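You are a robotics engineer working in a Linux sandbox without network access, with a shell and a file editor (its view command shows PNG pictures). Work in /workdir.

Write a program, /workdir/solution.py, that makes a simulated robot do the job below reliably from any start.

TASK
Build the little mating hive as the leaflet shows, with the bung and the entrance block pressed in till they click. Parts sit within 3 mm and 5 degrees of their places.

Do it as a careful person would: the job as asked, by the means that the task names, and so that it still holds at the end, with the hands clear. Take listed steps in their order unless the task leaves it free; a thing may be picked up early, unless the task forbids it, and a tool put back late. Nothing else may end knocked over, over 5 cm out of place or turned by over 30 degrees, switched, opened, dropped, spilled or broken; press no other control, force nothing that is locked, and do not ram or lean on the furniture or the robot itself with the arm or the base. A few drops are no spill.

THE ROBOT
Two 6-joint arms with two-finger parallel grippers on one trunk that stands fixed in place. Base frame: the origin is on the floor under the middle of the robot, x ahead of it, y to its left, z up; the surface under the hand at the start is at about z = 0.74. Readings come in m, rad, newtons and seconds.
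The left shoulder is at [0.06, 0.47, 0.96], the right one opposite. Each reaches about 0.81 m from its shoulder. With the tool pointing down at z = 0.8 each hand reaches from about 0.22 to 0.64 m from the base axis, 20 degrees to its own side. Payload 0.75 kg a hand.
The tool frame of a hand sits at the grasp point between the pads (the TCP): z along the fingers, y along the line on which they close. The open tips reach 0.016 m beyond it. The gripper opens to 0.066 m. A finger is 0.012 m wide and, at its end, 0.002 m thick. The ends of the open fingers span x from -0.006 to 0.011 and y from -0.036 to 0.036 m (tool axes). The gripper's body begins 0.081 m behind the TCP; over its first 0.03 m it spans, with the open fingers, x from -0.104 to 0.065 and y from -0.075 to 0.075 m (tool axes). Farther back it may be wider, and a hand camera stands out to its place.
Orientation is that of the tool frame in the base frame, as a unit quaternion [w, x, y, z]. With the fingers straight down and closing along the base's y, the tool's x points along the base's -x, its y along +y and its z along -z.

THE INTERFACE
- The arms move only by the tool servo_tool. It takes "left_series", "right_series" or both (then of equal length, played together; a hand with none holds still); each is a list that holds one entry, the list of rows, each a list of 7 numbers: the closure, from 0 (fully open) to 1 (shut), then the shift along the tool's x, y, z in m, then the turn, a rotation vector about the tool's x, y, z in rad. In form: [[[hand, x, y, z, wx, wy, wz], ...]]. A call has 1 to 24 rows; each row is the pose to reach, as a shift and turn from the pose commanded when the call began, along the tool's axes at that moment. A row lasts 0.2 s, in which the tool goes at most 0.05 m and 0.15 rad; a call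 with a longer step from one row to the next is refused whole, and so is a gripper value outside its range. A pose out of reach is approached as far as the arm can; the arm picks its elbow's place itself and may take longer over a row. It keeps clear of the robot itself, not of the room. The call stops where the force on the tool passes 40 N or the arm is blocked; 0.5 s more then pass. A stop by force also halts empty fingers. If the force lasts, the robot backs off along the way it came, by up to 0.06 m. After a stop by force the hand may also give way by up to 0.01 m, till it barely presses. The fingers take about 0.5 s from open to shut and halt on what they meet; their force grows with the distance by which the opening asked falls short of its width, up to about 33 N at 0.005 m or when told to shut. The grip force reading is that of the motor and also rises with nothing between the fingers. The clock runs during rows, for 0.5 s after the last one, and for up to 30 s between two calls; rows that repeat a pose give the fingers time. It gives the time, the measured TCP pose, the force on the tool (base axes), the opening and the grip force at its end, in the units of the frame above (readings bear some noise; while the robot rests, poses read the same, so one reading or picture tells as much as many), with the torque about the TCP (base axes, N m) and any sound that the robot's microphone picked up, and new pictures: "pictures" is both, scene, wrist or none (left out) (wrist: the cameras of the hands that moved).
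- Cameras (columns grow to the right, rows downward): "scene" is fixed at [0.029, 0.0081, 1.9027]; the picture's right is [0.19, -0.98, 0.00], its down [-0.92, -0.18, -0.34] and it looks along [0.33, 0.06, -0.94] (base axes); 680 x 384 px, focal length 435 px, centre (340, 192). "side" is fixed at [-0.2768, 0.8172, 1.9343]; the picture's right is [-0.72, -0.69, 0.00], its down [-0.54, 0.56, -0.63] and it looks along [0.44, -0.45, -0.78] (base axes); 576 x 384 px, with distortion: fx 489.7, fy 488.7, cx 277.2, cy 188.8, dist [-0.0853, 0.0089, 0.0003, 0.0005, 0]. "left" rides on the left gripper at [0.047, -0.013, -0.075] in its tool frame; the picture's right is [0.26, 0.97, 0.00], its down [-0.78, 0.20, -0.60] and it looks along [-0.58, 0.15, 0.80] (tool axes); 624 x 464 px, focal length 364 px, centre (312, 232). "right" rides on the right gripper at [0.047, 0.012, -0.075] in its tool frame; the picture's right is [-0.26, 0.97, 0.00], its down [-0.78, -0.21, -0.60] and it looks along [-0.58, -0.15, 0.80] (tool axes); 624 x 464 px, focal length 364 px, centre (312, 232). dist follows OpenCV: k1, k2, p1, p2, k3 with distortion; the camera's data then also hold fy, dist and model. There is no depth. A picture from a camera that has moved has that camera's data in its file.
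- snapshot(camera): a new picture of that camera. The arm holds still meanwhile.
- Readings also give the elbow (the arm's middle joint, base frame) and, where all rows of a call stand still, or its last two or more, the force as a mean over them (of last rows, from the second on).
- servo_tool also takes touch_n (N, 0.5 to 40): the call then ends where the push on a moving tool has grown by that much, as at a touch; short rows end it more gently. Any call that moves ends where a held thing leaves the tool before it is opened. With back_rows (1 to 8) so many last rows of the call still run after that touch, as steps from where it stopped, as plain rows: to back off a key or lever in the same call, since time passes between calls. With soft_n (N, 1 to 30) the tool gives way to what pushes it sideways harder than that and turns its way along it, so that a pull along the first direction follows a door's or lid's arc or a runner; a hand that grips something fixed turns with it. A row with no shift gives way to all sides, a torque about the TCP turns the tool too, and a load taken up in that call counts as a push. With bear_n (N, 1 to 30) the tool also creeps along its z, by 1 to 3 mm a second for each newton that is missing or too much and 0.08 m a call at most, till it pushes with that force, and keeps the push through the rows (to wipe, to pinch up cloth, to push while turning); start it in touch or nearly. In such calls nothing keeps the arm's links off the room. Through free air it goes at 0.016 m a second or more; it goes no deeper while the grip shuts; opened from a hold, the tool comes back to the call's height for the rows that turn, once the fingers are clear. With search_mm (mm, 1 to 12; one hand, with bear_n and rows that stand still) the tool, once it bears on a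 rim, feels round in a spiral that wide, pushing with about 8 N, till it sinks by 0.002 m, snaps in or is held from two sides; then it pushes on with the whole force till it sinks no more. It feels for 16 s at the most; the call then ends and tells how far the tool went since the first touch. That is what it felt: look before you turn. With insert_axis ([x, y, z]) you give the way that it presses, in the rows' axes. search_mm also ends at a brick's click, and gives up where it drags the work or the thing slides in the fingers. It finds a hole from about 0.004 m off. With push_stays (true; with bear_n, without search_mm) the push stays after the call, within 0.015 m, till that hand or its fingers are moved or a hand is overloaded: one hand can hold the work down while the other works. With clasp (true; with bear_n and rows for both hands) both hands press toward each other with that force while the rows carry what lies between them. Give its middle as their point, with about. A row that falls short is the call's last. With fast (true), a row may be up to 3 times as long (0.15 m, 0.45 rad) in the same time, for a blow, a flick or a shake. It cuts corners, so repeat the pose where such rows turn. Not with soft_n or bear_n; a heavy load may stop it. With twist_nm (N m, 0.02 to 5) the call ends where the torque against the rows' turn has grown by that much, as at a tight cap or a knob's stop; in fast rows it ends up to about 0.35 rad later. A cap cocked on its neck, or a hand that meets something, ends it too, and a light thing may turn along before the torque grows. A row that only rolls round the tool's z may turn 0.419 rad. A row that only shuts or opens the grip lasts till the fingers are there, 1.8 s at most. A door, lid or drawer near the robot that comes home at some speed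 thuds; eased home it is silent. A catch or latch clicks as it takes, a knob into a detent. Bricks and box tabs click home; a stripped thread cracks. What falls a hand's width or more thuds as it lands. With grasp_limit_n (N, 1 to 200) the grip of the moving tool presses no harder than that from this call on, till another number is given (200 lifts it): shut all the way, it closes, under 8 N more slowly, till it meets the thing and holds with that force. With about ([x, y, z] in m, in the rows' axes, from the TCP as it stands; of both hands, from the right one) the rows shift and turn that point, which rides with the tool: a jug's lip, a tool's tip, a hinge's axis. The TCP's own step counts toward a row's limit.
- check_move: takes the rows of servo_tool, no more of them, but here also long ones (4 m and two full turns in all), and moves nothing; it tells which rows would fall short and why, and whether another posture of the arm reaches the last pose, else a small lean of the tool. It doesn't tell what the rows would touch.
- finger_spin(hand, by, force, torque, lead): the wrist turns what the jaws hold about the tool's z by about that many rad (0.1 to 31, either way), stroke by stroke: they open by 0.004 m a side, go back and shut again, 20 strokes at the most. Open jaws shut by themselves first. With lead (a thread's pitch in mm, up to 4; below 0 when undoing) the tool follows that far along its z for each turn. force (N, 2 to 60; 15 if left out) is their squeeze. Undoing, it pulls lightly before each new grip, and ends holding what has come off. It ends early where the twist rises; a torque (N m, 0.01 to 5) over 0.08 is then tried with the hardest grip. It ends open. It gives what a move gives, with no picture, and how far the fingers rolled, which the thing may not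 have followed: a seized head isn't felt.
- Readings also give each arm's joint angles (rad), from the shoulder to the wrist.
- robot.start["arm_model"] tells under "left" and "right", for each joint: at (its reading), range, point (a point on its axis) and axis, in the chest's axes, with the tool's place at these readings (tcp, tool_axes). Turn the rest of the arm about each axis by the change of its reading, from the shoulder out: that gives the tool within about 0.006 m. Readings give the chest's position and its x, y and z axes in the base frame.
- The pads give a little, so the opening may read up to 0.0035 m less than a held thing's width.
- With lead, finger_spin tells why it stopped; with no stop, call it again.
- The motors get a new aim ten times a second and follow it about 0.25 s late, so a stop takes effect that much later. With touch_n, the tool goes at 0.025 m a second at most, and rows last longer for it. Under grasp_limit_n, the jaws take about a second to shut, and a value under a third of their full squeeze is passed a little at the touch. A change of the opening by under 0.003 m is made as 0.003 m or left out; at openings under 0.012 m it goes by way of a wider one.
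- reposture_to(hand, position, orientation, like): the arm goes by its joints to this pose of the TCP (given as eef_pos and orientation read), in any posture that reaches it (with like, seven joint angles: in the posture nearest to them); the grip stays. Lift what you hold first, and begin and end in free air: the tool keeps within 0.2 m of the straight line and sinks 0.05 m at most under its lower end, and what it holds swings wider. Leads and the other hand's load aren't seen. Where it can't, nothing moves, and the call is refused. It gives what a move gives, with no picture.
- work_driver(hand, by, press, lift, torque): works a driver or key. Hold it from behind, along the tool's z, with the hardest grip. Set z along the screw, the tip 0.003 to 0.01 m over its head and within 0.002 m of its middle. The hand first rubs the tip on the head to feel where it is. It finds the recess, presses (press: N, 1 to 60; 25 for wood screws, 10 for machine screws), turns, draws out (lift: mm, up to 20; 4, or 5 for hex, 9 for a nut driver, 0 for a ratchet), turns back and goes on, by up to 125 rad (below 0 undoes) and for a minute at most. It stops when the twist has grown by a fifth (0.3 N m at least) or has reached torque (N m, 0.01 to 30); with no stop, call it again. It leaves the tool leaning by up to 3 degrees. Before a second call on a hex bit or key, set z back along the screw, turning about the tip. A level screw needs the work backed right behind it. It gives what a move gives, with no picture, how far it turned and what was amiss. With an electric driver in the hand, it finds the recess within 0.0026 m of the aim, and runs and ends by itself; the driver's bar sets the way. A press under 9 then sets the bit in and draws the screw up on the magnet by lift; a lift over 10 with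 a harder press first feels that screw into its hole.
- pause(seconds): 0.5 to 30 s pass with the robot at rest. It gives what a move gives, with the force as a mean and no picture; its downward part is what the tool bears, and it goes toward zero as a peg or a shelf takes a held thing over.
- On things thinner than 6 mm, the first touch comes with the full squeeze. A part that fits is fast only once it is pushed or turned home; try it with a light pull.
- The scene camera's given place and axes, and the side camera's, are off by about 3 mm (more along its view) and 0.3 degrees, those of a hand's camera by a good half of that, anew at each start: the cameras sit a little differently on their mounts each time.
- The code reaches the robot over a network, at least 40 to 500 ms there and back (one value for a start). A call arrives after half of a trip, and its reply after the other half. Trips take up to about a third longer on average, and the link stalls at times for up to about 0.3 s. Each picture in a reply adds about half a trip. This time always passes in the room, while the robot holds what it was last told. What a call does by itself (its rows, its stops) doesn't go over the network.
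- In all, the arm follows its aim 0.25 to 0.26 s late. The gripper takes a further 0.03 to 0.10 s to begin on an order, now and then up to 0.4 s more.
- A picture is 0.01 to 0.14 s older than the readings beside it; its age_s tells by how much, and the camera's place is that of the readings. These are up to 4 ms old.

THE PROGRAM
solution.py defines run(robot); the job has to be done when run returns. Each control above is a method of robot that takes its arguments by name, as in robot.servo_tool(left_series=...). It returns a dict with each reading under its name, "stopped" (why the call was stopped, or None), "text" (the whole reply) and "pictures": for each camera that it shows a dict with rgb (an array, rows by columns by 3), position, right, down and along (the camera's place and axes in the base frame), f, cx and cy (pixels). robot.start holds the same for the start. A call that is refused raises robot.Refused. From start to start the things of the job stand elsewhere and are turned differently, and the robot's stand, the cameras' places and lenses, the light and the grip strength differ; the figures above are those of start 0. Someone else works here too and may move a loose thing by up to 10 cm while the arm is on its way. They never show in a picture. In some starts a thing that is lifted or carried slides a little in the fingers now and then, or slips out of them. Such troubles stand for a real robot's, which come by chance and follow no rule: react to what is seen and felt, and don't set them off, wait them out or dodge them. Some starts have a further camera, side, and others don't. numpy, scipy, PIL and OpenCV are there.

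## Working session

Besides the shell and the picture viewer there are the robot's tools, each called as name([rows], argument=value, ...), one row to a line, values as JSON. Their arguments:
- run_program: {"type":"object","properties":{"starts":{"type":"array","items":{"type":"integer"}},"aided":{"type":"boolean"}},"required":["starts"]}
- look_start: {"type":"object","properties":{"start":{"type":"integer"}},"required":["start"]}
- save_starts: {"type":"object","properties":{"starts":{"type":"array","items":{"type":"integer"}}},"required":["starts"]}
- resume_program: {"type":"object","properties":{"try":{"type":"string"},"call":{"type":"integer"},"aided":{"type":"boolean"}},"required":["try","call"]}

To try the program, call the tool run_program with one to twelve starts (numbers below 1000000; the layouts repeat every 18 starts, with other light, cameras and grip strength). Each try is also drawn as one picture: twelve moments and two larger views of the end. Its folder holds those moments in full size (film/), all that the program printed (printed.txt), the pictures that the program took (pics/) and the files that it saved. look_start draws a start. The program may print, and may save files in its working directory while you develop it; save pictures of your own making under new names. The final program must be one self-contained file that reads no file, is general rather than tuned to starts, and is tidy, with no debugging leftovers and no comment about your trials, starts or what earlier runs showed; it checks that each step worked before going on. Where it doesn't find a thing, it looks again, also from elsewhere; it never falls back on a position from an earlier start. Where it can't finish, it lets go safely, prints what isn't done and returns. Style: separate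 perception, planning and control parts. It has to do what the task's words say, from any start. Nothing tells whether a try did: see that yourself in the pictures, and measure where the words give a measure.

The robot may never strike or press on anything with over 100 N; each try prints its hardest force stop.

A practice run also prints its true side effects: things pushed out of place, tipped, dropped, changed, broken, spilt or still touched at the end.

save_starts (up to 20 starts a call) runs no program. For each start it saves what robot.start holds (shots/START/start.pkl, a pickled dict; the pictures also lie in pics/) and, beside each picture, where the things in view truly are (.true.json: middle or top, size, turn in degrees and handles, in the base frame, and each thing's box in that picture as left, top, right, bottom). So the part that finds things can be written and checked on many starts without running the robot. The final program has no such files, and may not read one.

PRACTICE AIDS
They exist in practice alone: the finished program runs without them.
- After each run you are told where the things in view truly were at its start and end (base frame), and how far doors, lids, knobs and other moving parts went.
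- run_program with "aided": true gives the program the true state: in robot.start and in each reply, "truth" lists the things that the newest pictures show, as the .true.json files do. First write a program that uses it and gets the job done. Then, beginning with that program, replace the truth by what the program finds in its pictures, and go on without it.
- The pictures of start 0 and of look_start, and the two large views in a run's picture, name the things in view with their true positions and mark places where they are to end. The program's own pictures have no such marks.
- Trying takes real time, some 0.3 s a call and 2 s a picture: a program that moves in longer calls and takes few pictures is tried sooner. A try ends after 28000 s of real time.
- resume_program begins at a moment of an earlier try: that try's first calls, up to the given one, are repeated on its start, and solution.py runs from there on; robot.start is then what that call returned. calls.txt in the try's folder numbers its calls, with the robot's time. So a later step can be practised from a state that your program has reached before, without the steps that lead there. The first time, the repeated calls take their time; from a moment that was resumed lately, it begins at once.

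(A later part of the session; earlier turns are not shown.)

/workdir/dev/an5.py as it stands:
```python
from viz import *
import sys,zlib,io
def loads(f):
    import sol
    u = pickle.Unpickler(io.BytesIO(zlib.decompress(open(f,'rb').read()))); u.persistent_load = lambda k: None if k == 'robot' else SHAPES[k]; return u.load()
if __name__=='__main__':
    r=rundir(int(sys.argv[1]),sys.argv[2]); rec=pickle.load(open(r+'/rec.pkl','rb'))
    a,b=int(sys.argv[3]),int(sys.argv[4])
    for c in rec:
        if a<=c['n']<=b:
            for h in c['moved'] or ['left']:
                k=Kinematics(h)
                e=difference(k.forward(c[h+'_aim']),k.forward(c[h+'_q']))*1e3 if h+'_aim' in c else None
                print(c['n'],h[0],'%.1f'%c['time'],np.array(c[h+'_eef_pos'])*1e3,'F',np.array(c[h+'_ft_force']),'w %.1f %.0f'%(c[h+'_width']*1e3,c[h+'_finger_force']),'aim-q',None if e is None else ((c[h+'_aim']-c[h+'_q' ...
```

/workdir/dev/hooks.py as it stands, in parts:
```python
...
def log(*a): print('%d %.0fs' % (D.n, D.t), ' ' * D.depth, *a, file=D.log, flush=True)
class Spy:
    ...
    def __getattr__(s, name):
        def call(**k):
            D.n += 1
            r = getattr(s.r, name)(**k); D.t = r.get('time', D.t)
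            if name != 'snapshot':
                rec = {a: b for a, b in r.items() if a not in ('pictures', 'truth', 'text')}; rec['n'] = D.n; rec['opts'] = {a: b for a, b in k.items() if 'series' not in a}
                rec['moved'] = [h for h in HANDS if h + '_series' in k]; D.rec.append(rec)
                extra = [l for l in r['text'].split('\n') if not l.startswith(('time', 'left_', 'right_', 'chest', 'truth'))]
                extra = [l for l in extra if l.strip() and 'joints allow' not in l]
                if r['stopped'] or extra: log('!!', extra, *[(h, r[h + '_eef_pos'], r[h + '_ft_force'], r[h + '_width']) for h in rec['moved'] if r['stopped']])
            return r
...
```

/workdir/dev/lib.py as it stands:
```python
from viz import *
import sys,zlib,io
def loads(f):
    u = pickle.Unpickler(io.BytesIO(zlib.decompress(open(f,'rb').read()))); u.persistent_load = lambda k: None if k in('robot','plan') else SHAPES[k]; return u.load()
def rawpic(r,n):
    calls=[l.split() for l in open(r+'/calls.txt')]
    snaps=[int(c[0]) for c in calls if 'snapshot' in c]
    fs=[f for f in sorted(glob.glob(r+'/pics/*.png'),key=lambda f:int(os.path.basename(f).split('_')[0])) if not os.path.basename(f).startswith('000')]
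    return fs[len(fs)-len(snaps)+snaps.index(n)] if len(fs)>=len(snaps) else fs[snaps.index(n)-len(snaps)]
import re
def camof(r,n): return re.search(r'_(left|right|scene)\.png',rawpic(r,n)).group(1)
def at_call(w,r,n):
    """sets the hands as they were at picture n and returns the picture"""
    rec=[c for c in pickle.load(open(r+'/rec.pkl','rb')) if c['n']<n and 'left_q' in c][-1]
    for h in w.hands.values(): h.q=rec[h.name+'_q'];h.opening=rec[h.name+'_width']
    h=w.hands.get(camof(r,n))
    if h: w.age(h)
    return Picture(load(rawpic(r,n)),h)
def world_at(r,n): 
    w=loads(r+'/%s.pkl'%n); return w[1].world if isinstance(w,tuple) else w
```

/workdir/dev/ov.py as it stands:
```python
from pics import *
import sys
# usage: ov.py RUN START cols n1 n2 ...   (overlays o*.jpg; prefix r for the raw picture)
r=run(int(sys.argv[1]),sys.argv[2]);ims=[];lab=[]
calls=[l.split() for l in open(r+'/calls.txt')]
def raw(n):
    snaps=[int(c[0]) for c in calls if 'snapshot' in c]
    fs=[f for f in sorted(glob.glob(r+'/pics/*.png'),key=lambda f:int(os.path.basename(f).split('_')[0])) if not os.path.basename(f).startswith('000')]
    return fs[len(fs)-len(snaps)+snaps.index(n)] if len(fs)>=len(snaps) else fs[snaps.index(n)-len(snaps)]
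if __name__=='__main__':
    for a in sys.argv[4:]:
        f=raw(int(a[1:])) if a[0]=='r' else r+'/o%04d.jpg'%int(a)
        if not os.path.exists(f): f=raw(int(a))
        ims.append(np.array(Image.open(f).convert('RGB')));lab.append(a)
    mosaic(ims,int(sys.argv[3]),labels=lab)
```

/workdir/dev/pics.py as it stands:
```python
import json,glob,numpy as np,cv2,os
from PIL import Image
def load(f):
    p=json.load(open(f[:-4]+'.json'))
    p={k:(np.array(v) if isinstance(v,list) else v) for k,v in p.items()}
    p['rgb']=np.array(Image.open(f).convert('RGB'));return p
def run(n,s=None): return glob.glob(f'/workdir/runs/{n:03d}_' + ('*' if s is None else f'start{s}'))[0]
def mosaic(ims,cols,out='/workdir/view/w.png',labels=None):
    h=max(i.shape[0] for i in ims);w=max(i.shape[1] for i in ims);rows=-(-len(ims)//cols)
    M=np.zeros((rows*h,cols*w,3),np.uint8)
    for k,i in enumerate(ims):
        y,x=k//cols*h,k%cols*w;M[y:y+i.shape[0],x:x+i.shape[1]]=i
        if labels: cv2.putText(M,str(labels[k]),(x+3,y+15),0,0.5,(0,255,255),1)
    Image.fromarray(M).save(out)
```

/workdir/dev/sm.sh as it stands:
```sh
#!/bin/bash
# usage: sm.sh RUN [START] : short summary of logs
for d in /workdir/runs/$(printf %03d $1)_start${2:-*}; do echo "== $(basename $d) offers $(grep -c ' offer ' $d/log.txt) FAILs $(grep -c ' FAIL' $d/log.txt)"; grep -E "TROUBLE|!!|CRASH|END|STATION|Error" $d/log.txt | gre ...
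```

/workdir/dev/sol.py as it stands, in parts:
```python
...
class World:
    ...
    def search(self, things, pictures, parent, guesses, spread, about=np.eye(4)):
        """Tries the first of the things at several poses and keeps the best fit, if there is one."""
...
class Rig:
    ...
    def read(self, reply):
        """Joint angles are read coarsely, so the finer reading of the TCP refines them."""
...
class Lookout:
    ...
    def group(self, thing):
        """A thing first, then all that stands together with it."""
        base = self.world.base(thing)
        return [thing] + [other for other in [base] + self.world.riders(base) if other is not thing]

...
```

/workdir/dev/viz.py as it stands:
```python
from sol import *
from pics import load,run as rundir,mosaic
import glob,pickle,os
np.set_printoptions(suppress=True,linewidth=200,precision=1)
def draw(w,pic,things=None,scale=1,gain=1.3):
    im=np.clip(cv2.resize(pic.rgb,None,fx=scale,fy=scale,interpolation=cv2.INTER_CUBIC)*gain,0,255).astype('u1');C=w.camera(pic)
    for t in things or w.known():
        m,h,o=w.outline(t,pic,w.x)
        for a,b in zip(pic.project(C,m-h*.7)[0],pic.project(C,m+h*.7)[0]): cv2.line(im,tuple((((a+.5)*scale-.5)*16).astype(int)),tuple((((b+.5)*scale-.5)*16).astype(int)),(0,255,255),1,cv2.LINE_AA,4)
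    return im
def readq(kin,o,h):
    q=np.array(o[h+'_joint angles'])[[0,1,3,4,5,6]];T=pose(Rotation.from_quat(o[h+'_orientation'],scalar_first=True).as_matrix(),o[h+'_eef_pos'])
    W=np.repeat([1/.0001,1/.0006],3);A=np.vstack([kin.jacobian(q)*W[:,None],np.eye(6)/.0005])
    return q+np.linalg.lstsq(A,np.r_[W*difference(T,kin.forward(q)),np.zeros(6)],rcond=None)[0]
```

run_program(starts=[19,41,24,30,34,35,49,21])

```text
start 19: the program ran to its end; ended at 1372 s after 809 calls; force stops 1, the hardest at 40 N; side effects: none; picture: runs/027_start19/film.png
truly, at the start (base frame, m): hive floor middle [0.479, 0.13, 0.81], turned -115.0 degrees; blue back wall middle [0.591, 0.481, 0.798], turned -84.0 degrees; white end wall middle [0.476, 0.537, 0.798], turned -84.0 degrees; white end wall middle [0.491, 0.402, 0.798], turned -84.0 degrees; yellow front wall middle [0.543, 0.476, 0.798], turned -84.0 degrees; green feeder middle [0.29, 0.137, 0.788], turned -25.0 degrees; white queen excluder middle [0.252, -0.309, 0.801], turned -96.0 degrees; small comb frame middle [0.272, -0.122, 0.805], turned -96.0 degrees; small comb frame middle [0.267, -0.169, 0.805], turned -96.0 degrees; small comb frame middle [0.262, -0.216, 0.805], turned -96.0 degrees; small comb frame middle [0.257, -0.262, 0.805], turned -96.0 degrees; crown board middle [0.306, 0.462, 0.751], turned -74.0 degrees; red hive roof middle [0.494, -0.193, 0.763], turned 177.0 degrees; red entrance block middle [0.219, 0.242, 0.748], turned -69.0 degrees; feed hole bung middle [0.296, 0.255, 0.751], turned 28.0 degrees; comb holder middle [0.262, -0.216, 0.788], turned -96.0 degrees
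truly, at the end (base frame, m): hive floor middle [0.371, 0.182, 0.81], turned -175.0 degrees; blue back wall middle [0.377, 0.113, 0.806], turned -175.0 degrees; white end wall middle [0.479, 0.177, 0.806], turned -84.0 degrees; white end wall middle [0.266, 0.158, 0.806], turned -85.0 degrees; yellow front wall middle [0.367, 0.222, 0.806], turned -175.0 degrees; green feeder middle [0.294, 0.161, 0.804], turned -175.0 degrees; white queen excluder middle [0.252, -0.309, 0.801], turned -96.0 degrees; small comb frame middle [0.272, -0.124, 0.805], turned -97.0 degrees; small comb frame middle [0.267, -0.169, 0.805], turned -96.0 degrees; small comb frame middle [0.262, -0.216, 0.805], turned -96.0 degrees; small comb frame middle [0.257, -0.262, 0.805], turned -96.0 degrees; crown board middle [0.306, 0.462, 0.751], turned -74.0 degrees; red hive roof middle [0.494, -0.193, 0.763], turned 177.0 degrees; red entrance block middle [0.366, 0.234, 0.764], turned -175.0 degrees; feed hole bung middle [0.28, 0.7, 0.751], turned -124.0 degrees
the block does not go in.
the block does not go in.
no clear way for the arm.
the fingers have missed the excluder.
the excluder is not under the hand.
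the excluder is not under the hand.
the excluder is not under the hand.
the excluder is not under the hand.
the excluder is not under the hand.
Stopping: it has been tried often enough.
Not done: excluder, frame 1, frame 2, frame 3, frame 4, crown, bung, roof.

start 41: the program ran to its end; ended at 822 s after 353 calls; force stops 0; side effects: none; picture: runs/027_start41/film.png
truly, at the start (base frame, m): hive floor middle [0.56, 0.027, 0.81], turned -105.0 degrees; blue back wall middle [0.691, 0.353, 0.798], turned -96.0 degrees; white end wall middle [0.59, 0.431, 0.798], turned -96.0 degrees; white end wall middle [0.577, 0.296, 0.798], turned -96.0 degrees; yellow front wall middle [0.644, 0.357, 0.798], turned -96.0 degrees; green feeder middle [0.353, -0.067, 0.788], turned -70.0 degrees; white queen excluder middle [0.4, -0.416, 0.801], turned -88.0 degrees; small comb frame middle [0.395, -0.228, 0.805], turned -88.0 degrees; small comb frame middle [0.396, -0.275, 0.805], turned -88.0 degrees; small comb frame middle [0.397, -0.322, 0.805], turned -88.0 degrees; small comb frame middle [0.399, -0.369, 0.805], turned -88.0 degrees; crown board middle [0.414, 0.328, 0.751], turned 74.0 degrees; red hive roof middle [0.648, -0.336, 0.763], turned -4.0 degrees; red entrance block middle [0.368, 0.121, 0.748], turned -66.0 degrees; feed hole bung middle [0.323, 0.006, 0.751], turned 77.0 degrees; comb holder middle [0.397, -0.322, 0.788], turned -88.0 degrees
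truly, at the end (base frame, m): hive floor middle [0.393, 0.217, 0.81], turned -179.0 degrees; blue back wall middle [0.719, 0.345, 0.76], turned -96.0 degrees; white end wall middle [0.593, 0.431, 0.798], turned -95.0 degrees; white end wall middle [0.58, 0.295, 0.798], turned -96.0 degrees; yellow front wall middle [0.647, 0.357, 0.798], turned -96.0 degrees; green feeder middle [0.353, -0.067, 0.788], turned -70.0 degrees; white queen excluder middle [0.4, -0.416, 0.801], turned -88.0 degrees; small comb frame middle [0.395, -0.228, 0.805], turned -88.0 degrees; small comb frame middle [0.396, -0.275, 0.805], turned -88.0 degrees; small comb frame middle [0.397, -0.322, 0.805], turned -88.0 degrees; small comb frame middle [0.399, -0.369, 0.805], turned -88.0 degrees; crown board middle [0.396, 0.403, 0.751], turned -179.0 degrees; red hive roof middle [0.648, -0.336, 0.763], turned -4.0 degrees; red entrance block middle [0.371, 0.545, 0.748], turned -179.0 degrees; feed hole bung middle [0.323, 0.006, 0.751], turned 77.0 degrees; comb holder middle [0.397, -0.322, 0.788], turned -88.0 degrees
stopped in row 1 (left hand): the held thing left the tool; the commanded pose is now the measured one.
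the back wall cannot be found.
the back wall cannot be found.
the back wall cannot be found.
the back wall cannot be found.
the back wall was not where it had been.
Stopping: it has been tried often enough.
Not done: back wall, left wall, right wall, front wall, block, feeder, excluder, frame 1, frame 2, frame 3, frame 4, crown, bung, roof.

start 24: the program ran to its end; ended at 1674 s after 920 calls; force stops 0; side effects: none; picture: runs/027_start24/film.png
truly, at the start (base frame, m): hive floor middle [0.58, 0.114, 0.81], turned 5.0 degrees; blue back wall middle [0.628, 0.427, 0.798], turned -93.0 degrees; white end wall middle [0.523, 0.5, 0.798], turned -93.0 degrees; white end wall middle [0.517, 0.364, 0.798], turned -93.0 degrees; yellow front wall middle [0.58, 0.429, 0.798], turned -93.0 degrees; green feeder middle [0.354, -0.011, 0.788], turned 65.0 degrees; white queen excluder middle [0.358, -0.34, 0.801], turned -97.0 degrees; small comb frame middle [0.38, -0.154, 0.805], turned -97.0 degrees; small comb frame middle [0.375, -0.2, 0.805], turned -97.0 degrees; small comb frame middle [0.369, -0.247, 0.805], turned -97.0 degrees; small comb frame middle [0.364, -0.294, 0.805], turned -97.0 degrees; crown board middle [0.365, 0.463, 0.751], turned -102.0 degrees; red hive roof middle [0.601, -0.139, 0.763], turned 2.0 degrees; red entrance block middle [0.379, 0.105, 0.748], turned -102.0 degrees; feed hole bung middle [0.362, 0.178, 0.751], turned 124.0 degrees; comb holder middle [0.369, -0.247, 0.788], turned -97.0 degrees
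truly, at the end (base frame, m): hive floor middle [0.404, 0.184, 0.81], turned -158.0 degrees; blue back wall middle [0.431, 0.119, 0.806], turned -158.0 degrees; white end wall middle [0.508, 0.211, 0.806], turned -68.0 degrees; white end wall middle [0.312, 0.13, 0.806], turned -68.0 degrees; yellow front wall middle [0.389, 0.222, 0.806], turned -158.0 degrees; green feeder middle [0.337, 0.141, 0.804], turned 22.0 degrees; white queen excluder middle [0.366, 0.152, 0.805], turned -158.0 degrees; small comb frame middle [0.391, 0.161, 0.809], turned 22.0 degrees; small comb frame middle [0.422, 0.174, 0.809], turned 22.0 degrees; small comb frame middle [0.451, 0.187, 0.809], turned 22.0 degrees; small comb frame middle [0.482, 0.199, 0.809], turned 22.0 degrees; crown board middle [0.41, 0.171, 0.867], turned -158.0 degrees; red hive roof middle [0.411, 0.17, 0.885], turned -158.0 degrees; red entrance block middle [0.385, 0.233, 0.764], turned -158.0 degrees; feed hole bung middle [0.338, 0.142, 0.868], turned -10.0 degrees
the floor is not under the hand.
no clear way for the arm.
The hive is built.

start 30: the program ran to its end; ended at 1515 s after 880 calls; force stops 0; side effects: none; picture: runs/027_start30/film.png
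truly, at the start (base frame, m): hive floor middle [0.487, 0.097, 0.81], turned -76.0 degrees; blue back wall middle [0.491, 0.47, 0.798], turned -89.0 degrees; white end wall middle [0.382, 0.536, 0.798], turned -89.0 degrees; white end wall middle [0.384, 0.4, 0.798], turned -89.0 degrees; yellow front wall middle [0.443, 0.469, 0.798], turned -89.0 degrees; green feeder middle [0.25, -0.048, 0.788], turned -12.0 degrees; white queen excluder middle [0.255, -0.327, 0.801], turned -91.0 degrees; small comb frame middle [0.259, -0.139, 0.805], turned -91.0 degrees; small comb frame middle [0.258, -0.186, 0.805], turned -91.0 degrees; small comb frame middle [0.257, -0.233, 0.805], turned -91.0 degrees; small comb frame middle [0.256, -0.28, 0.805], turned -91.0 degrees; crown board middle [0.265, 0.419, 0.751], turned -80.0 degrees; red hive roof middle [0.471, -0.211, 0.763], turned -86.0 degrees; red entrance block middle [0.319, 0.246, 0.748], turned -88.0 degrees; feed hole bung middle [0.313, 0.1, 0.751], turned -97.0 degrees; comb holder middle [0.257, -0.233, 0.788], turned -91.0 degrees
truly, at the end (base frame, m): hive floor middle [0.34, 0.144, 0.81], turned -177.0 degrees; blue back wall middle [0.344, 0.073, 0.806], turned -177.0 degrees; white end wall middle [0.447, 0.134, 0.806], turned -87.0 degrees; white end wall middle [0.235, 0.124, 0.806], turned -87.0 degrees; yellow front wall middle [0.338, 0.184, 0.806], turned -177.0 degrees; green feeder middle [0.264, 0.125, 0.804], turned -177.0 degrees; white queen excluder middle [0.295, 0.126, 0.805], turned -177.0 degrees; small comb frame middle [0.32, 0.127, 0.809], turned -177.0 degrees; small comb frame middle [0.353, 0.128, 0.809], turned -177.0 degrees; small comb frame middle [0.386, 0.13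, 0.809], turned 3.0 degrees; small comb frame middle [0.418, 0.132, 0.809], turned 3.0 degrees; crown board middle [0.34, 0.13, 0.867], turned -177.0 degrees; red hive roof middle [0.342, 0.13, 0.885], turned -177.0 degrees; red entrance block middle [0.338, 0.196, 0.764], turned -177.0 degrees; feed hole bung middle [0.262, 0.126, 0.868], turned -122.0 degrees; board holder middle [0.438, 0.469, 0.751], turned -89.0 degrees
the roof has moved.
the hive is not seen.
The hive is built.

start 34: the program ran to its end; ended at 1247 s after 843 calls; force stops 0; side effects: none; picture: runs/027_start34/film.png
truly, at the start (base frame, m): hive floor middle [0.524, 0.05, 0.81], turned -172.0 degrees; blue back wall middle [0.635, 0.332, 0.798], turned -90.0 degrees; white end wall middle [0.527, 0.4, 0.798], turned -90.0 degrees; white end wall middle [0.527, 0.264, 0.798], turned -90.0 degrees; yellow front wall middle [0.587, 0.332, 0.798], turned -90.0 degrees; green feeder middle [0.349, -0.155, 0.788], turned -92.0 degrees; white queen excluder middle [0.322, -0.416, 0.801], turned -81.0 degrees; small comb frame middle [0.294, -0.23, 0.805], turned -81.0 degrees; small comb frame middle [0.301, -0.276, 0.805], turned -81.0 degrees; small comb frame middle [0.308, -0.323, 0.805], turned -81.0 degrees; small comb frame middle [0.315, -0.369, 0.805], turned -81.0 degrees; crown board middle [0.368, 0.327, 0.751], turned -66.0 degrees; red hive roof middle [0.567, -0.334, 0.763], turned 14.0 degrees; red entrance block middle [0.303, 0.114, 0.748], turned -98.0 degrees; feed hole bung middle [0.348, 0.009, 0.751], turned -104.0 degrees; comb holder middle [0.308, -0.323, 0.788], turned -81.0 degrees
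truly, at the end (base frame, m): hive floor middle [0.327, 0.098, 0.81], turned 179.0 degrees; blue back wall middle [0.325, 0.028, 0.806], turned 179.0 degrees; white end wall middle [0.433, 0.081, 0.806], turned -91.0 degrees; white end wall middle [0.22, 0.084, 0.806], turned -91.0 degrees; yellow front wall middle [0.327, 0.139, 0.806], turned 179.0 degrees; green feeder middle [0.25, 0.085, 0.804], turned 179.0 degrees; white queen excluder middle [0.279, 0.084, 0.805], turned 179.0 degrees; small comb frame middle [0.305, 0.083, 0.809], turned -1.0 degrees; small comb frame middle [0.338, 0.082, 0.809], turned 179.0 degrees; small comb frame middle [0.37, 0.083, 0.809], turned 179.0 degrees; small comb frame middle [0.403, 0.082, 0.809], turned 179.0 degrees; crown board middle [0.326, 0.084, 0.867], turned 179.0 degrees; red hive roof middle [0.326, 0.084, 0.885], turned 179.0 degrees; red entrance block middle [0.327, 0.151, 0.764], turned 179.0 degrees; feed hole bung middle [0.247, 0.085, 0.868], turned 143.0 degrees; comb holder middle [0.308, -0.323, 0.788], turned -81.0 degrees
The hive is built.

start 35: the program ran to its end; ended at 1160 s after 796 calls; force stops 0; side effects: none; picture: runs/027_start35/film.png
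truly, at the start (base frame, m): hive floor middle [0.482, 0.053, 0.81], turned 77.0 degrees; blue back wall middle [0.609, 0.364, 0.798], turned -78.0 degrees; white end wall middle [0.489, 0.408, 0.798], turned -78.0 degrees; white end wall middle [0.517, 0.275, 0.798], turned -78.0 degrees; yellow front wall middle [0.562, 0.354, 0.798], turned -78.0 degrees; green feeder middle [0.298, -0.11, 0.788], turned -26.0 degrees; white queen excluder middle [0.297, -0.391, 0.801], turned -89.0 degrees; small comb frame middle [0.293, -0.203, 0.805], turned -89.0 degrees; small comb frame middle [0.294, -0.25, 0.805], turned -89.0 degrees; small comb frame middle [0.295, -0.297, 0.805], turned -89.0 degrees; small comb frame middle [0.296, -0.344, 0.805], turned -89.0 degrees; crown board middle [0.329, 0.439, 0.751], turned -70.0 degrees; red hive roof middle [0.522, -0.398, 0.763], turned 104.0 degrees; red entrance block middle [0.325, 0.206, 0.748], turned -99.0 degrees; feed hole bung middle [0.29, 0.073, 0.751], turned 150.0 degrees; comb holder middle [0.295, -0.297, 0.788], turned -89.0 degrees
truly, at the end (base frame, m): hive floor middle [0.355, 0.171, 0.81], turned 178.0 degrees; blue back wall middle [0.351, 0.101, 0.806], turned 178.0 degrees; white end wall middle [0.46, 0.153, 0.806], turned -92.0 degrees; white end wall middle [0.247, 0.16, 0.806], turned -92.0 degrees; yellow front wall middle [0.355, 0.211, 0.806], turned 178.0 degrees; green feeder middle [0.277, 0.159, 0.804], turned 178.0 degrees; white queen excluder middle [0.306, 0.157, 0.805], turned 178.0 degrees; small comb frame middle [0.332, 0.156, 0.809], turned 178.0 degrees; small comb frame middle [0.366, 0.156, 0.809], turned 178.0 degrees; small comb frame middle [0.399, 0.154, 0.809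], turned 178.0 degrees; small comb frame middle [0.431, 0.153, 0.809], turned 178.0 degrees; crown board middle [0.354, 0.157, 0.867], turned 178.0 degrees; red hive roof middle [0.354, 0.155, 0.885], turned -2.0 degrees; red entrance block middle [0.356, 0.223, 0.764], turned 178.0 degrees; feed hole bung middle [0.276, 0.159, 0.868], turned 53.0 degrees; comb holder middle [0.293, -0.293, 0.788], turned -88.0 degrees
The hive is built.

start 49: the program ran to its end; ended at 1485 s after 958 calls; force stops 0; side effects: none; picture: runs/027_start49/film.png
truly, at the start (base frame, m): hive floor middle [0.584, 0.067, 0.81], turned -11.0 degrees; blue back wall middle [0.672, 0.333, 0.798], turned -100.0 degrees; white end wall middle [0.577, 0.418, 0.798], turned -100.0 degrees; white end wall middle [0.554, 0.284, 0.798], turned -100.0 degrees; yellow front wall middle [0.624, 0.341, 0.798], turned -100.0 degrees; green feeder middle [0.529, -0.126, 0.788], turned 68.0 degrees; white queen excluder middle [0.41, -0.429, 0.801], turned -84.0 degrees; small comb frame middle [0.39, -0.242, 0.805], turned -84.0 degrees; small comb frame middle [0.395, -0.289, 0.805], turned -84.0 degrees; small comb frame middle [0.4, -0.336, 0.805], turned -84.0 degrees; small comb frame middle [0.405, -0.383, 0.805], turned -84.0 degrees; crown board middle [0.404, 0.319, 0.751], turned -86.0 degrees; red hive roof middle [0.667, -0.36, 0.763], turned 82.0 degrees; red entrance block middle [0.369, 0.077, 0.748], turned -81.0 degrees; feed hole bung middle [0.409, -0.117, 0.751], turned 103.0 degrees; comb holder middle [0.4, -0.336, 0.788], turned -84.0 degrees
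truly, at the end (base frame, m): hive floor middle [0.406, 0.163, 0.81], turned -178.0 degrees; blue back wall middle [0.408, 0.092, 0.806], turned -178.0 degrees; white end wall middle [0.513, 0.152, 0.806], turned 92.0 degrees; white end wall middle [0.3, 0.145, 0.806], turned -88.0 degrees; yellow front wall middle [0.404, 0.203, 0.806], turned -178.0 degrees; green feeder middle [0.328, 0.146, 0.804], turned 2.0 degrees; white queen excluder middle [0.358, 0.146, 0.805], turned -178.0 degrees; small comb frame middle [0.386, 0.146, 0.809], turned 2.0 degrees; small comb frame middle [0.418, 0.147, 0.809], turned 2.0 degrees; small comb frame middle [0.451, 0.149, 0.809], turned -178.0 degrees; small comb frame middle [0.484, 0.149, 0.809], turned -178.0 degrees; crown board middle [0.407, 0.149, 0.867], turned -178.0 degrees; red hive roof middle [0.406, 0.147, 0.885], turned -178.0 degrees; red entrance block middle [0.404, 0.216, 0.764], turned -178.0 degrees; feed hole bung middle [0.329, 0.146, 0.868], turned -75.0 degrees; comb holder middle [0.401, -0.336, 0.788], turned -84.0 degrees
the block has moved.
The hive is built.

start 21: the program ran to its end; ended at 1429 s after 742 calls; force stops 0; side effects: none; picture: runs/027_start21/film.png
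truly, at the start (base frame, m): hive floor middle [0.539, 0.174, 0.81], turned -94.0 degrees; blue back wall middle [0.667, 0.486, 0.798], turned -95.0 degrees; white end wall middle [0.566, 0.564, 0.798], turned -95.0 degrees; white end wall middle [0.553, 0.428, 0.798], turned -95.0 degrees; yellow front wall middle [0.619, 0.49, 0.798], turned -95.0 degrees; green feeder middle [0.359, 0.157, 0.788], turned 62.0 degrees; white queen excluder middle [0.376, -0.232, 0.801], turned -96.0 degrees; small comb frame middle [0.396, -0.045, 0.805], turned -96.0 degrees; small comb frame middle [0.391, -0.092, 0.805], turned -96.0 degrees; small comb frame middle [0.386, -0.139, 0.805], turned -96.0 degrees; small comb frame middle [0.381, -0.186, 0.805], turned -96.0 degrees; crown board middle [0.381, 0.481, 0.751], turned -109.0 degrees; red hive roof middle [0.603, -0.111, 0.763], turned 92.0 degrees; red entrance block middle [0.301, 0.237, 0.748], turned -78.0 degrees; feed hole bung middle [0.385, 0.296, 0.751], turned 75.0 degrees; comb holder middle [0.386, -0.139, 0.788], turned -96.0 degrees
truly, at the end (base frame, m): hive floor middle [0.401, 0.205, 0.81], turned -163.0 degrees; blue back wall middle [0.423, 0.138, 0.806], turned -163.0 degrees; white end wall middle [0.507, 0.223, 0.806], turned 107.0 degrees; white end wall middle [0.304, 0.159, 0.806], turned -72.0 degrees; yellow front wall middle [0.389, 0.244, 0.806], turned -163.0 degrees; green feeder middle [0.332, 0.168, 0.804], turned -162.0 degrees; white queen excluder middle [0.362, 0.177, 0.805], turned -163.0 degrees; small comb frame middle [0.389, -0.094, 0.805], turned -105.0 degrees; small comb frame middle [0.387, -0.11, 0.805], turned -105.0 degrees; small comb frame middle [0.449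, 0.204, 0.809], turned 17.0 degrees; small comb frame middle [0.481, 0.215, 0.809], turned 18.0 degrees; crown board middle [0.381, 0.481, 0.751], turned -109.0 degrees; red hive roof middle [0.603, -0.111, 0.763], turned 92.0 degrees; red entrance block middle [0.386, 0.255, 0.765], turned -163.0 degrees; feed hole bung middle [0.467, 0.639, 0.751], turned -135.0 degrees
no clear way for the arm.
the frame 3 was not where it had been.
the frame 3 was not where it had been.
the frame 3 was not where it had been.
the frame 3 was not where it had been.
the frame 3 was not where it had been.
the frame 3 was not where it had been.
Stopping: it has been tried often enough.
Not done: frame 3, frame 4, crown, bung, roof.
```

```bash
cd /workdir
cat > dev/lg.sh <<'E'
#!/bin/bash
# usage: lg.sh RUN START FROMCALL TOCALL [grep -v pattern]
awk -v a=$3 -v b=$4 '$1>=a && $1<=b' /workdir/runs/$(printf %03d $1)_start$2/log.txt | grep -v "${5:-s-FAIL}" | grep -v "\['stops so far: [0-9]*, the hardest at [0-9]* N'\]$" | sed 's/  */ /g; s/stops so far: [0-9]*, the hardest at [0-9]* N//; s/(the readings are from after the stop)//; s/; the commanded pose is now the measured one//; s/ [0-9]*s / /' | cut -c1-${W:-170}
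E
chmod +x dev/lg.sh; N=12 W=120 dev/sm.sh 27 19;  N=5 W=120 dev/sm.sh 27 41; N=5 W=120 dev/sm.sh 27 21
```

```text
== 027_start19 offers 19 FAILs 12
99 221s STATION 370 184 -173 0.6
378 607s !! ['stops so far: 1, the hardest at 40 N', 'stopped in row 3 (right hand): the force on the tool passed its 
379 608s !! ['stops so far: 1, the hardest at 40 N']
381 610s !! ['stops so far: 1, the hardest at 40 N']
382 612s !! ['stops so far: 1, the hardest at 40 N']
384 613s !! ['stops so far: 1, the hardest at 40 N']
385 614s !! ['stops so far: 1, the hardest at 40 N']
386 615s !! ['stops so far: 1, the hardest at 40 N']
387 616s !! ['stops so far: 1, the hardest at 40 N']
388 618s !! ['stops so far: 1, the hardest at 40 N']
390 620s !! ['stops so far: 1, the hardest at 40 N']
391 621s !! ['stops so far: 1, the hardest at 40 N']
== 027_start41 offers 0 FAILs 65
98 180s STATION 398 199 180 0.9
109 206s !! ['stopped in row 1 (left hand): the held thing left the tool; the commanded pose is now the measured one'
109 206s TROUBLE in pick stopped in row 1 (left hand): the held thing left the tool; the commanded pose is now the me
146 295s TROUBLE in hunt the back wall cannot be found
195 421s TROUBLE in hunt the back wall cannot be found
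== 027_start21 offers 15 FAILs 54
106 219s STATION 400 187 -162 0.8
304 546s TROUBLE in sight no clear way for the arm
577 968s TROUBLE in build the frame 3 was not where it had been
600 1029s TROUBLE in build the frame 3 was not where it had been
638 1136s TROUBLE in build the frame 3 was not where it had been
```

```bash
cd /workdir; sed -i "s/extra = \[l for l in extra if l.strip() and 'joints allow' not in l\]/extra = [l for l in extra if l.strip() and 'joints allow' not in l and 'stops so far' not in l]/" dev/hooks.py; dev/lg.sh 27 41 99 112; cd dev; python an5.py 27 41 103 110 | cut -c1-170; python ov.py 27 41 3 102 104 106 r112 2>&1 | tail -1; ls ../runs/027_start41/pics | sed -n '28,44p' | tr '\n' ' '
```

```text
99 glance rack 0.55 ~3/0, holder 0.67 ~3/0, block 0.72 ~5/0, feeder 0.61 ~0/-0, bung 0.64 ~8/-120, roof 0.86 @650 -340 176
99 sight back wall left
101 fit back wall [101] 0.98 chi 8/24 ba0.96x143 ra1.00x99 le1.00x19 ri0.97x38 fr1.00x69 
101 pick left back wall
104 fit back wall [104] 0.95 chi 6/17 ba0.96x149 ra0.94x152 fr0.98x112 
107 close err [ -0.1 -3.1 -4.1 378. -1.1 -5.2] lean 0 pad [ 4. -4. 77.] q [ 20 96 81 -3 99 167] width 23.8
109 !! ['stopped in row 1 (left hand): the held thing left the tool'] ('left', [0.6818, 0.3566, 0.8596], [1.0, 0.0, 0.4], 0.0)
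109 TROUBLE in pick stopped in row 1 (left hand): the held thing left the tool
109 CHECKPOINT recover
109 recover
103 l 199.3 [673.1 355.9 879.4] F [-27.6   4.2  -0.8] w 30.7 0 aim-q [  1 -12  14 -11 -35  13] [-1  1 -1  1  1  1]  
105 l 200.6 [679. 356. 866.] F [-26.1   3.5   0.2] w 30.7 0 aim-q [  0 -12  10  -9 -39   1] [-1  1 -1  1 -1 -1]  
106 l 202.2 [690.5 355.3 839. ] F [-27.9   3.8   1.5] w 30.7 0 aim-q [  0 -14  15  -9 -46  -2] [-1  1 -1  1 -1 -1]  
107 l 203.7 [692.1 355.4 839.2] F [-29.3   4.7   2.7] w 23.8 9 aim-q [  4 -15  16 -23 -39  14] [-1  1 -1  1 -1 -1] {'grasp_limit_n': 10} 
108 l 205.5 [682.6 356.3 859.1] F [25.2 -4.8 -4.1] w 15.5 0 aim-q [  7 -72  37 -15 -40   9] [ 1 -1  1  1  1  1]  
109 l 206.4 [681.8 356.6 859.6] F [1.  0.  0.4] w 0.0 26 aim-q [0 0 0 0 0 0] [0 0 0 0 0 0]  stopped in row 1 (left hand): the held thing left the tool; the commanded pose
110 r 207.4 [ 226.3 -447.6 1099.1] F [ 0.5 -0.5 -0.3] w 66.0 0 aim-q [ 19   5   8 -10 -13  19] [-1 -1  1 -1  1 -1]  
ValueError: 102 is not in list
043_left.png 050_scene.json 050_scene.png 053_left.json 053_left.png 055_left.json 055_left.png 064_left.json 064_left.png 069_left.json 069_left.png 076_scene.json 076_scene.png 079_left.json 079_left.png 081_left.json 081_left.png 
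```

```bash
cd /workdir/dev; cat > st_tip.py <<'E'
from lib import *
import glob,re
for d in sorted(glob.glob('/workdir/runs/02[4-9]_start*')+glob.glob('/workdir/runs/03*_start*')):
    try: rec=pickle.load(open(d+'/rec.pkl','rb'))
    except: continue
    L=open(d+'/log.txt').read().split('\n'); idx={c['n']:i for i,c in enumerate(rec)}; part=None
    for l in L:
        w=l.split()
        if len(w)>3 and w[2]=='pick': part=' '.join(w[3:])
        if 'close err' in l:
            v=np.array(re.search(r'\[(.*?)\]',l).group(1).split(),float)
            if abs(v[3])>60:
                i=idx[int(w[0])]; h=part.split()[0]
                print(d.split('/')[-1],part,'tilt %.0f'%np.degrees(v[3]/1e3),v[1:3],' | '.join('%.1f/%.0f z%+.0f'%(c[h+'_width']*1e3,c[h+'_finger_force'],(c[h+'_eef_pos'][2]-rec[i][h+'_eef_pos'][2])*1e3) for c in rec[i:i+5]))
E
python st_tip.py; python ov.py 27 41 2 101 104 2>&1 | tail -1
```

```text
024_start23 left back wall tilt -22 [ 3.5 -4.4] 24.3/8 z+0 | 21.6/7 z+12 | 16.3/25 z+18 | 16.3/26 z+100 | 16.3/26 z+101
024_start23 left front wall tilt 12 [-3.1 -3.4] 19.6/8 z+0 | 16.8/5 z+18 | 16.3/26 z+22 | 0.0/20 z+83 | 0.0/21 z+83
024_start25 left back wall tilt -22 [ 3.9 -5.4] 24.1/9 z+0 | 21.1/7 z+16 | 16.2/31 z+22 | 16.2/31 z+104 | 16.2/32 z+104
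024_start25 left left wall tilt 6 [-0.4  0.7] 8.3/18 z+0 | 8.1/18 z+21 | 8.1/18 z+22 | 8.1/18 z+105 | 8.1/18 z+109
024_start26 left back wall tilt -11 [-0.4  1.1] 19.5/9 z+0 | 16.9/9 z+25 | 16.4/25 z+27 | 16.4/25 z+109 | 16.4/25 z+111
024_start27 left back wall tilt 6 [-0.9  0. ] 17.9/9 z+0 | 16.8/9 z+23 | 16.2/28 z+25 | 16.2/27 z+90 | 16.2/27 z+94
024_start31 left back wall tilt 17 [-2.8 -2.5] 22.8/8 z+0 | 18.6/8 z+18 | 16.3/30 z+24 | 16.3/29 z+107 | 16.3/29 z+109
025_start2 left back wall tilt -6 [-0.1 -0.6] 17.6/4 z+0 | 17.1/2 z+24 | 16.2/34 z+26 | 16.2/33 z+107 | 16.2/33 z+110
025_start25 left back wall tilt -22 [ 3.2 -3.9] 24.4/5 z+0 | 12.4/0 z+26 | 0.0/0 z+25 | 0.0/0 z+25 | 10.0/0 z+25
025_start26 left back wall tilt -12 [ 2.7 -2.1] 21.1/5 z+0 | 20.3/2 z+21 | 20.3/2 z+26 | 16.4/23 z+35 | 16.4/23 z+117
025_start26 left front wall tilt -6 [ 0.5 -1.3] 17.7/5 z+0 | 16.9/2 z+24 | 16.9/2 z+27 | 16.4/25 z+28 | 16.4/25 z+110
025_start3 left back wall tilt -12 [ 2.6 -2.7] 19.8/3 z+0 | 19.0/2 z+19 | 0.0/26 z+32 | 0.0/26 z+32 | 0.0/26 z+32
025_start31 left back wall tilt 17 [-3.3 -3.8] 22.4/6 z+0 | 6.1/0 z+29 | 0.0/6 z+28 | 0.0/6 z+28 | 9.9/0 z+28
025_start33 left feeder tilt -12 [ 1.  -1.7] 7.2/14 z+0 | 6.1/3 z+22 | 6.1/2 z+29 | 4.9/27 z+31 | 4.9/27 z+34
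025_start33 right roof tilt 6 [-1.2 -1.5] 23.2/5 z+0 | 22.4/3 z+16 | 22.0/2 z+26 | 21.7/26 z+28 | 21.7/27 z+25
025_start6 left back wall tilt -6 [2.3 0.3] 17.5/3 z+0 | 16.8/2 z+25 | 16.4/33 z+26 | 16.4/33 z+108 | 16.4/33 z+112
026_start16 left back wall tilt 6 [-0.9 -2.6] 17.6/9 z+0 | 16.9/8 z+20 | 16.7/9 z+28 | 16.4/28 z+31 | 16.4/28 z+111
026_start25 left back wall tilt -22 [ 3.5 -4.1] 24.4/8 z+0 | 16.9/7 z+20 | 16.6/9 z+28 | 16.2/30 z+29 | 16.2/30 z+107
026_start25 left front wall tilt 12 [-2.3 -2.8] 18.9/9 z+0 | 16.8/9 z+21 | 16.6/9 z+26 | 16.3/31 z+31 | 16.3/30 z+112
026_start3 left back wall tilt -12 [ 2.3 -2.5] 19.6/9 z+0 | 16.8/10 z+20 | 16.8/9 z+27 | 16.4/29 z+30 | 16.4/30 z+112
026_start3 right roof tilt 6 [ 0.2 -1.4] 22.8/10 z+0 | 21.8/8 z+14 | 21.8/8 z+25 | 21.6/32 z+27 | 21.6/32 z+27
026_start31 left back wall tilt 17 [-2.6 -3.8] 22.8/9 z+0 | 16.7/9 z+20 | 16.7/8 z+30 | 16.3/28 z+31 | 16.3/28 z+110
026_start31 left front wall tilt -6 [1.3 0.2] 17.5/9 z+0 | 16.7/7 z+22 | 16.7/10 z+28 | 16.3/30 z+31 | 16.3/28 z+113
026_start31 right roof tilt 6 [-0.5 -0.4] 22.8/9 z+0 | 22.0/10 z+14 | 22.0/10 z+21 | 22.0/9 z+28 | 21.7/30 z+29
027_start21 left back wall tilt -12 [ 2.5 -2.4] 20.1/7 z+0 | 17.3/8 z+18 | 16.7/8 z+28 | 16.3/25 z+28 | 16.3/25 z+107
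027_start24 left back wall tilt -6 [ 0.6 -0.7] 17.3/8 z+0 | 16.7/8 z+22 | 16.7/8 z+27 | 16.5/26 z+30 | 16.5/26 z+109
027_start34 left back wall tilt -12 [ 1.  -1.9] 19.7/8 z+0 | 17.7/8 z+22 | 16.7/9 z+31 | 16.3/25 z+32 | 16.3/25 z+110
027_start35 left feeder tilt -12 [ 1.3 -0.4] 7.0/23 z+0 | 5.6/11 z+22 | 5.6/10 z+25 | 5.0/33 z+26 | 5.0/33 z+31
027_start41 left back wall tilt 22 [-3.1 -4.1] 23.8/9 z+0 | 15.5/0 z+20 | 0.0/26 z+20 | 0.0/26 z+20 | 0.0/26 z+20
027_start49 left back wall tilt 17 [-2.4 -3.4] 22.3/8 z+0 | 16.8/9 z+21 | 16.8/8 z+32 | 16.3/26 z+32 | 16.3/26 z+108
027_start49 left front wall tilt 6 [-0.4 -2.3] 17.5/8 z+0 | 16.8/9 z+26 | 16.3/27 z+29 | 16.3/27 z+110 | 16.3/26 z+112
027_start49 right roof tilt 6 [-1.5 -2.3] 22.9/8 z+0 | 21.9/8 z+16 | 21.9/9 z+24 | 21.6/29 z+28 | 21.6/28 z+28
```

View /workdir/view/w.png

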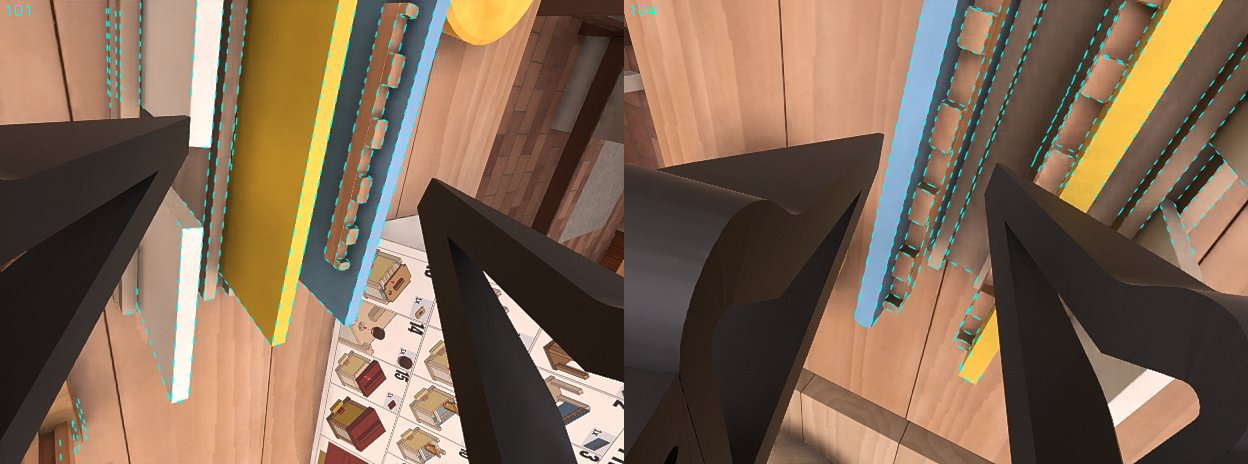

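```bash
cd /workdir; grep -n "build block" runs/027_start19/log.txt | cut -c1-40; dev/lg.sh 27 19 290 620 "s-FAIL\| fit \|CHECK" | W=150 cut -c1-150 | head -90
```

```text
225:338 536s  build block
348:442 686s  build block
471:527 824s  build block
290 glance rack 0.52 ~3/0, block 0.76 ~5/0, crown 0.48 ~6/-2, bung 0.52 ~5/53
290 sight front wall left
293 pick left front wall
300 close err [ 0.2 -1.1 -1.6 0.5 1.3 -0.6] lean 0 pad [ 4. 4. 77.] q [ -1 59 146 0 109 -146] width 16.1
308 offset [ -2.7 1.9 161.6 11.6 14.6 -2.3]
308 offer 0.124 0.008
311 offset [ 2.4 0. 129.6 3.5 -1.7 -1.8]
320 held moved [ 0.1 -0. -0.1 14.3 59.9 1.3] w 16.1
320 offset [ -5.1 0.3 118.5 -11.9 64. -9.9]
320 offer 0.124 0.008
323 offset [ -2.2 0.1 130.8 -3.8 5.7 -7.3]
332 offset [ -0.6 0.3 115.3 -1.3 6.8 0.7]
333 release
338 DONE front wall [ 0.6 -0.2 0. ] misfit 0.25 hive 371 182 -172
338 build block
339 glance rack 0.52 ~3/-1, block 0.76 ~5/0, bung 0.46 ~5/-60, roof 0.67 ~0/-0
339 sight block left
343 s-fit block [343] 0.88 chi 1/4 bl0.88x39 =20
343 pick left block
353 close err [ 1. -1.1 1. 6.3 2.1 2.9] lean 32 pad [ 0. -9. 9.] q [-76 67 178 43 114 52] width 46.8
356 held moved [-0.2 0.1 -1.2 -0.7 4.9 -0.1] w 46.8
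357 set_brace
364 offset [ -0.4 -36.4 28.4 -4.9 3.5 1.7]
364 start_in
366 offset [ 3. -16.7 3.5 -2.2 -7.1 0.9]
371 offset [ 0.8 -1.2 -3.4 -2. -10.6 -1.5]
378 !! ['', 'stopped in row 3 (right hand): the force on the tool passed its limit at 40 N '] ('left', [0.3575, 0.2585, 0.7719], [4.2, -0.5, 0.2], 0.0
379 press 0.3 [-6 5] | 0.7 [-8 12] | 0.8 [-13 11] | 1.3 [-14 14] | 1.3 [-18 18] | 1.3 [-23 25] | 1.1 [1 1] | 0.8 [-1 -1]
380 held moved [-0.8 -0. 1.3 -2.1 -2.6 5.5] w 46.8
380 offset [ 0.5 -0.9 -4.9 -2.5 0.4 -0.4]
380 start_in
383 held moved [ 0.6 -0. -0.6 -13. 55.6 -9.6] w 46.8
383 offset [ 0.2 -13.6 6.2 53.1 -23.8 6.9]
389 offset [ 0.4 -8.6 -0.7 -5.5 -10.1 21.8]
392 offset [ 0.2 -14.7 6. 8.8 -4.3 9.5]
398 offset [ -0.1 -8.6 -1.2 -13.9 -3.8 10.3]
401 offset [ 0.9 -15.2 4.8 6. -3. 1.8]
407 offset [-1.6 -8.7 -1.1 -5.7 -4. 5.4]
410 offset [ 2.7 -15.2 4.2 5.8 -6.6 -3.9]
416 offset [-3.9 -8.3 -1.9 -5.6 2.5 20.8]
419 offset [ -1.3 -16.3 5.3 8.2 3.7 4.3]
425 offset [-1.1 -8.4 -1.1 -3.3 -7.4 20.1]
428 offset [ 0.1 -15.7 5.5 6.4 0.6 2.9]
434 offset [-0. -7.1 -2.6 -4.6 -8.1 7.9]
434 TROUBLE in start_in the block does not go in
436 recover
442 build block
444 set_brace
451 offset [ 4.2 -40.9 16. -15.5 -6.3 7.6]
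451 start_in
453 offset [ -0.1 -13.6 6. 3.9 2.1 -0. ]
459 offset [-2. -8.6 -0.4 -6.6 -2. -0.4]
462 offset [ 0.5 -15.5 7.9 6.7 -0.6 0.9]
468 offset [-0.4 -6.9 -3. -7.1 -7.4 10.1]
471 offset [ -0. -15.2 5.3 4.9 -3.5 -3.1]
477 offset [ -0.9 -8.7 -1.2 -11.7 0.1 8.6]
480 offset [ 0.5 -15.5 5. 3.1 -0.9 -3. ]
485 offset [-0.4 -6.9 -2.5 -9.4 -8.7 22. ]
488 offset [ -0.6 -16.2 5.8 -0.8 -1.3 -1. ]
494 offset [ -0.5 -8.5 -1.3 -12.6 -8.9 18.5]
497 offset [ 0.5 -16.4 5.9 -5. -3.5 1.6]
503 offset [-2.2 -7.7 -2.2 -6.5 -5.4 24.2]
503 TROUBLE in start_in the block does not go in
507 recover
515 glance floor 0.58 ~7/0, rack 0.62 ~3/-1, holder 0.49 ~8/180, feeder 0.59 ~5/180, crown 0.44 ~1/1, bung 0.54 ~5/53, roof 0.71 ~0/-0
515 calibrate 0.15
515 sight floor right
518 sight floor right
521 sight floor left
525 sight floor left
527 build block
528 glance rack 0.57 ~2/-1, holder 0.49 ~8/180, feeder 0.60 ~5/180, bung 0.50 ~3/-60, roof 0.69 ~0/-0
528 sight block left
530 pick left block
539 close err [ 0.2 -0.5 0.5 -0.5 3. -6.7] lean 32 pad [ 0. -9. 9.] q [ 34 43 224 120 54 96] width 46.8
542 held moved [-1. -0.1 -0.4 1.6 2.3 -2.8] w 46.8
543 set_brace
551 offset [ 3.6 -37.4 23.6 -1.8 -9.7 3.1]
551 start_in
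553 offset [ 0.2 -12. 4.1 5.2 -1.2 -5.3]
559 offset [ 0.6 -2.5 -2.1 -1.3 -9.1 3.2]
567 !! ['heard: snap', '']
568 press 1.7 [-1 8] | 2.0 [-5 9] | 1.8 [-9 7] | 1.8 [-12 16] | 1.8 [-14 12] | 2.1 [-18 25] | 2.2 [-24 24] | 2.9 [-25 29]snap | 2.8 [0 9]
572 sight floor left
576 DONE block [-0. 0.7 -0.1] misfit 0.26 hive 379 169 -174
576 build feeder
577 glance holder 0.49 ~8/180, feeder 0.60 ~5/180, bung 0.47 ~5/-60, roof 0.67 ~0/-0
577 sight feeder left
579 pick left feeder
585 close err [ 0.5 -0.3 -1.7 -1.3 2.2 0.3] lean 0 pad [ 0. 0. 84.] q [ 121 66 135 0 114 -192] width 5.2
```

```bash
cd /workdir/dev; python an5.py 27 19 361 379 | grep " r " | cut -c1-150; python an5.py 27 19 560 568 | grep " r " | cut -c1-150; grep -h " press " ../runs/02[67]_start*/log.txt | sed 's/  */ /g' | awk '{n=gsub(/\|/,"|"); printf "%d%s ", n*3, ($0~/snap/)?"":"X"}'; echo; cd ..; dev/lg.sh 27 19 600 680 "s-FAIL\|CHECK\|offset" | W=150 cut -c1-150 | sed -n '/DONE feeder/,$p' | head -32
```

```text
361 r 587.1 [374.4  91.1 790.7] F [-12.  -17.3   7. ] w 0.0 25 aim-q [  4  11 -13  23  -8 -26] [ 1  1 -1 -1 -1  1]  
362 r 588.0 [374.9  95.5 792.2] F [-14.6 -17.6   6.7] w 0.0 25 aim-q [  4  11 -15  16  -1 -17] [ 1  1 -1 -1  1  1]  
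363 r 589.5 [373.7 101.  791.7] F [-13.2 -19.5   6.4] w 0.0 25 aim-q [  5  12 -19  10  -1  -9] [ 1  1 -1 -1  1  1]  
372 r 599.4 [373.8 101.  790.3] F [-1.6 -5.8  2.4] w 0.0 25 aim-q [  9  -4  -5  31  -3 -25] [ 1  1 -1 -1  1  1]  
373 r 600.7 [373.6 100.9 790.3] F [ -4.5 -12.9   2.2] w 0.0 25 aim-q [ 16  -6  -8  35  -4 -22] [ 1  1 -1 -1  1  1]  
374 r 602.0 [373.7 101.  790.5] F [ -1.2 -11.6   1.1] w 0.0 25 aim-q [ 22  -8 -11  33  -4 -15] [ 1  1 -1 -1  1  1]  
375 r 603.3 [374.1 100.5 790.3] F [  2.8 -13.3  -0.7] w 0.0 25 aim-q [ 30  -9 -15  35  -4 -14] [ 1  1 -1 -1  1  1]  
376 r 604.6 [374.1 100.5 790.3] F [ -1.1 -18.8  -0.1] w 0.0 25 aim-q [ 36 -11 -18  37  -3 -14] [ 1  1 -1 -1  1  1]  
377 r 605.9 [374.1 100.5 790.2] F [ -2.3 -25.5   2.2] w 0.0 26 aim-q [ 42 -13 -21  39  -1 -13] [ 1  1 -1 -1  1  1]  
378 r 607.1 [375.7 100.8 790.9] F [-1.3 -1.1  0.5] w 0.0 25 aim-q [0 0 0 0 0 0] [0 0 0 0 0 0]  stopped in row 3 (right hand): the force on the tool pa
379 r 608.1 [375.7 100.7 790.9] F [0.4 0.7 0.9] w 0.0 25 aim-q [0 0 0 0 0 0] [0 0 0 0 0 0]  
560 r 879.9 [377.3  88.9 789.9] F [-4.7 -8.6  0.8] w 0.0 25 aim-q [ 9  2 -9  5  0  2] [ 1  1 -1 -1  1  1]  
561 r 881.2 [377.3  88.9 789.9] F [-1.8 -9.9  1.6] w 0.0 24 aim-q [ 14   0 -12   9   1   1] [ 1  1 -1 -1  1  1]  
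562 r 882.5 [378.2  89.2 791.2] F [ 4.3 -6.5  0. ] w 0.0 25 aim-q [ 22  -2 -17  -8   4  29] [ 1  1 -1 -1  1  1]  
563 r 883.8 [378.1  89.  791. ] F [ -0.4 -16.3   0. ] w 0.0 26 aim-q [ 28  -3 -19  -3   4  14] [ 1  1 -1 -1  1  1]  
564 r 885.2 [378.1  89.1 790.8] F [  4.2 -11.7  -0.9] w 0.0 25 aim-q [ 33  -5 -22   3   9  18] [ 1  1 -1 -1  1  1]  
565 r 886.5 [377.9  89.  790.5] F [ -5.2 -26.    0.1] w 0.0 25 aim-q [ 38  -6 -24  13  10   9] [ 1  1 -1 -1  1  1]  
566 r 887.8 [377.8  89.  790.5] F [ -2.7 -24.8   0.8] w 0.0 25 aim-q [ 44  -8 -26  17   9   8] [ 1  1 -1 -1  1  1]  
567 r 889.2 [377.5  89.4 790.5] F [ -2.6 -29.3  -0.1] w 0.0 25 aim-q [ 50 -10 -26  20  10  13] [ 1  1 -1 -1  1  1]  
568 r 890.1 [377.7  89.4 790.7] F [ -5.1 -10.1   4.2] w 0.0 25 aim-q [ 1  7 -6 -3 -1  3] [0 0 0 0 0 0]  
21 18 18 21 15 24 15 6 24 9 30 21 18 21X 24 12 21 27 9 30 15 24 18 15 18 18 
```

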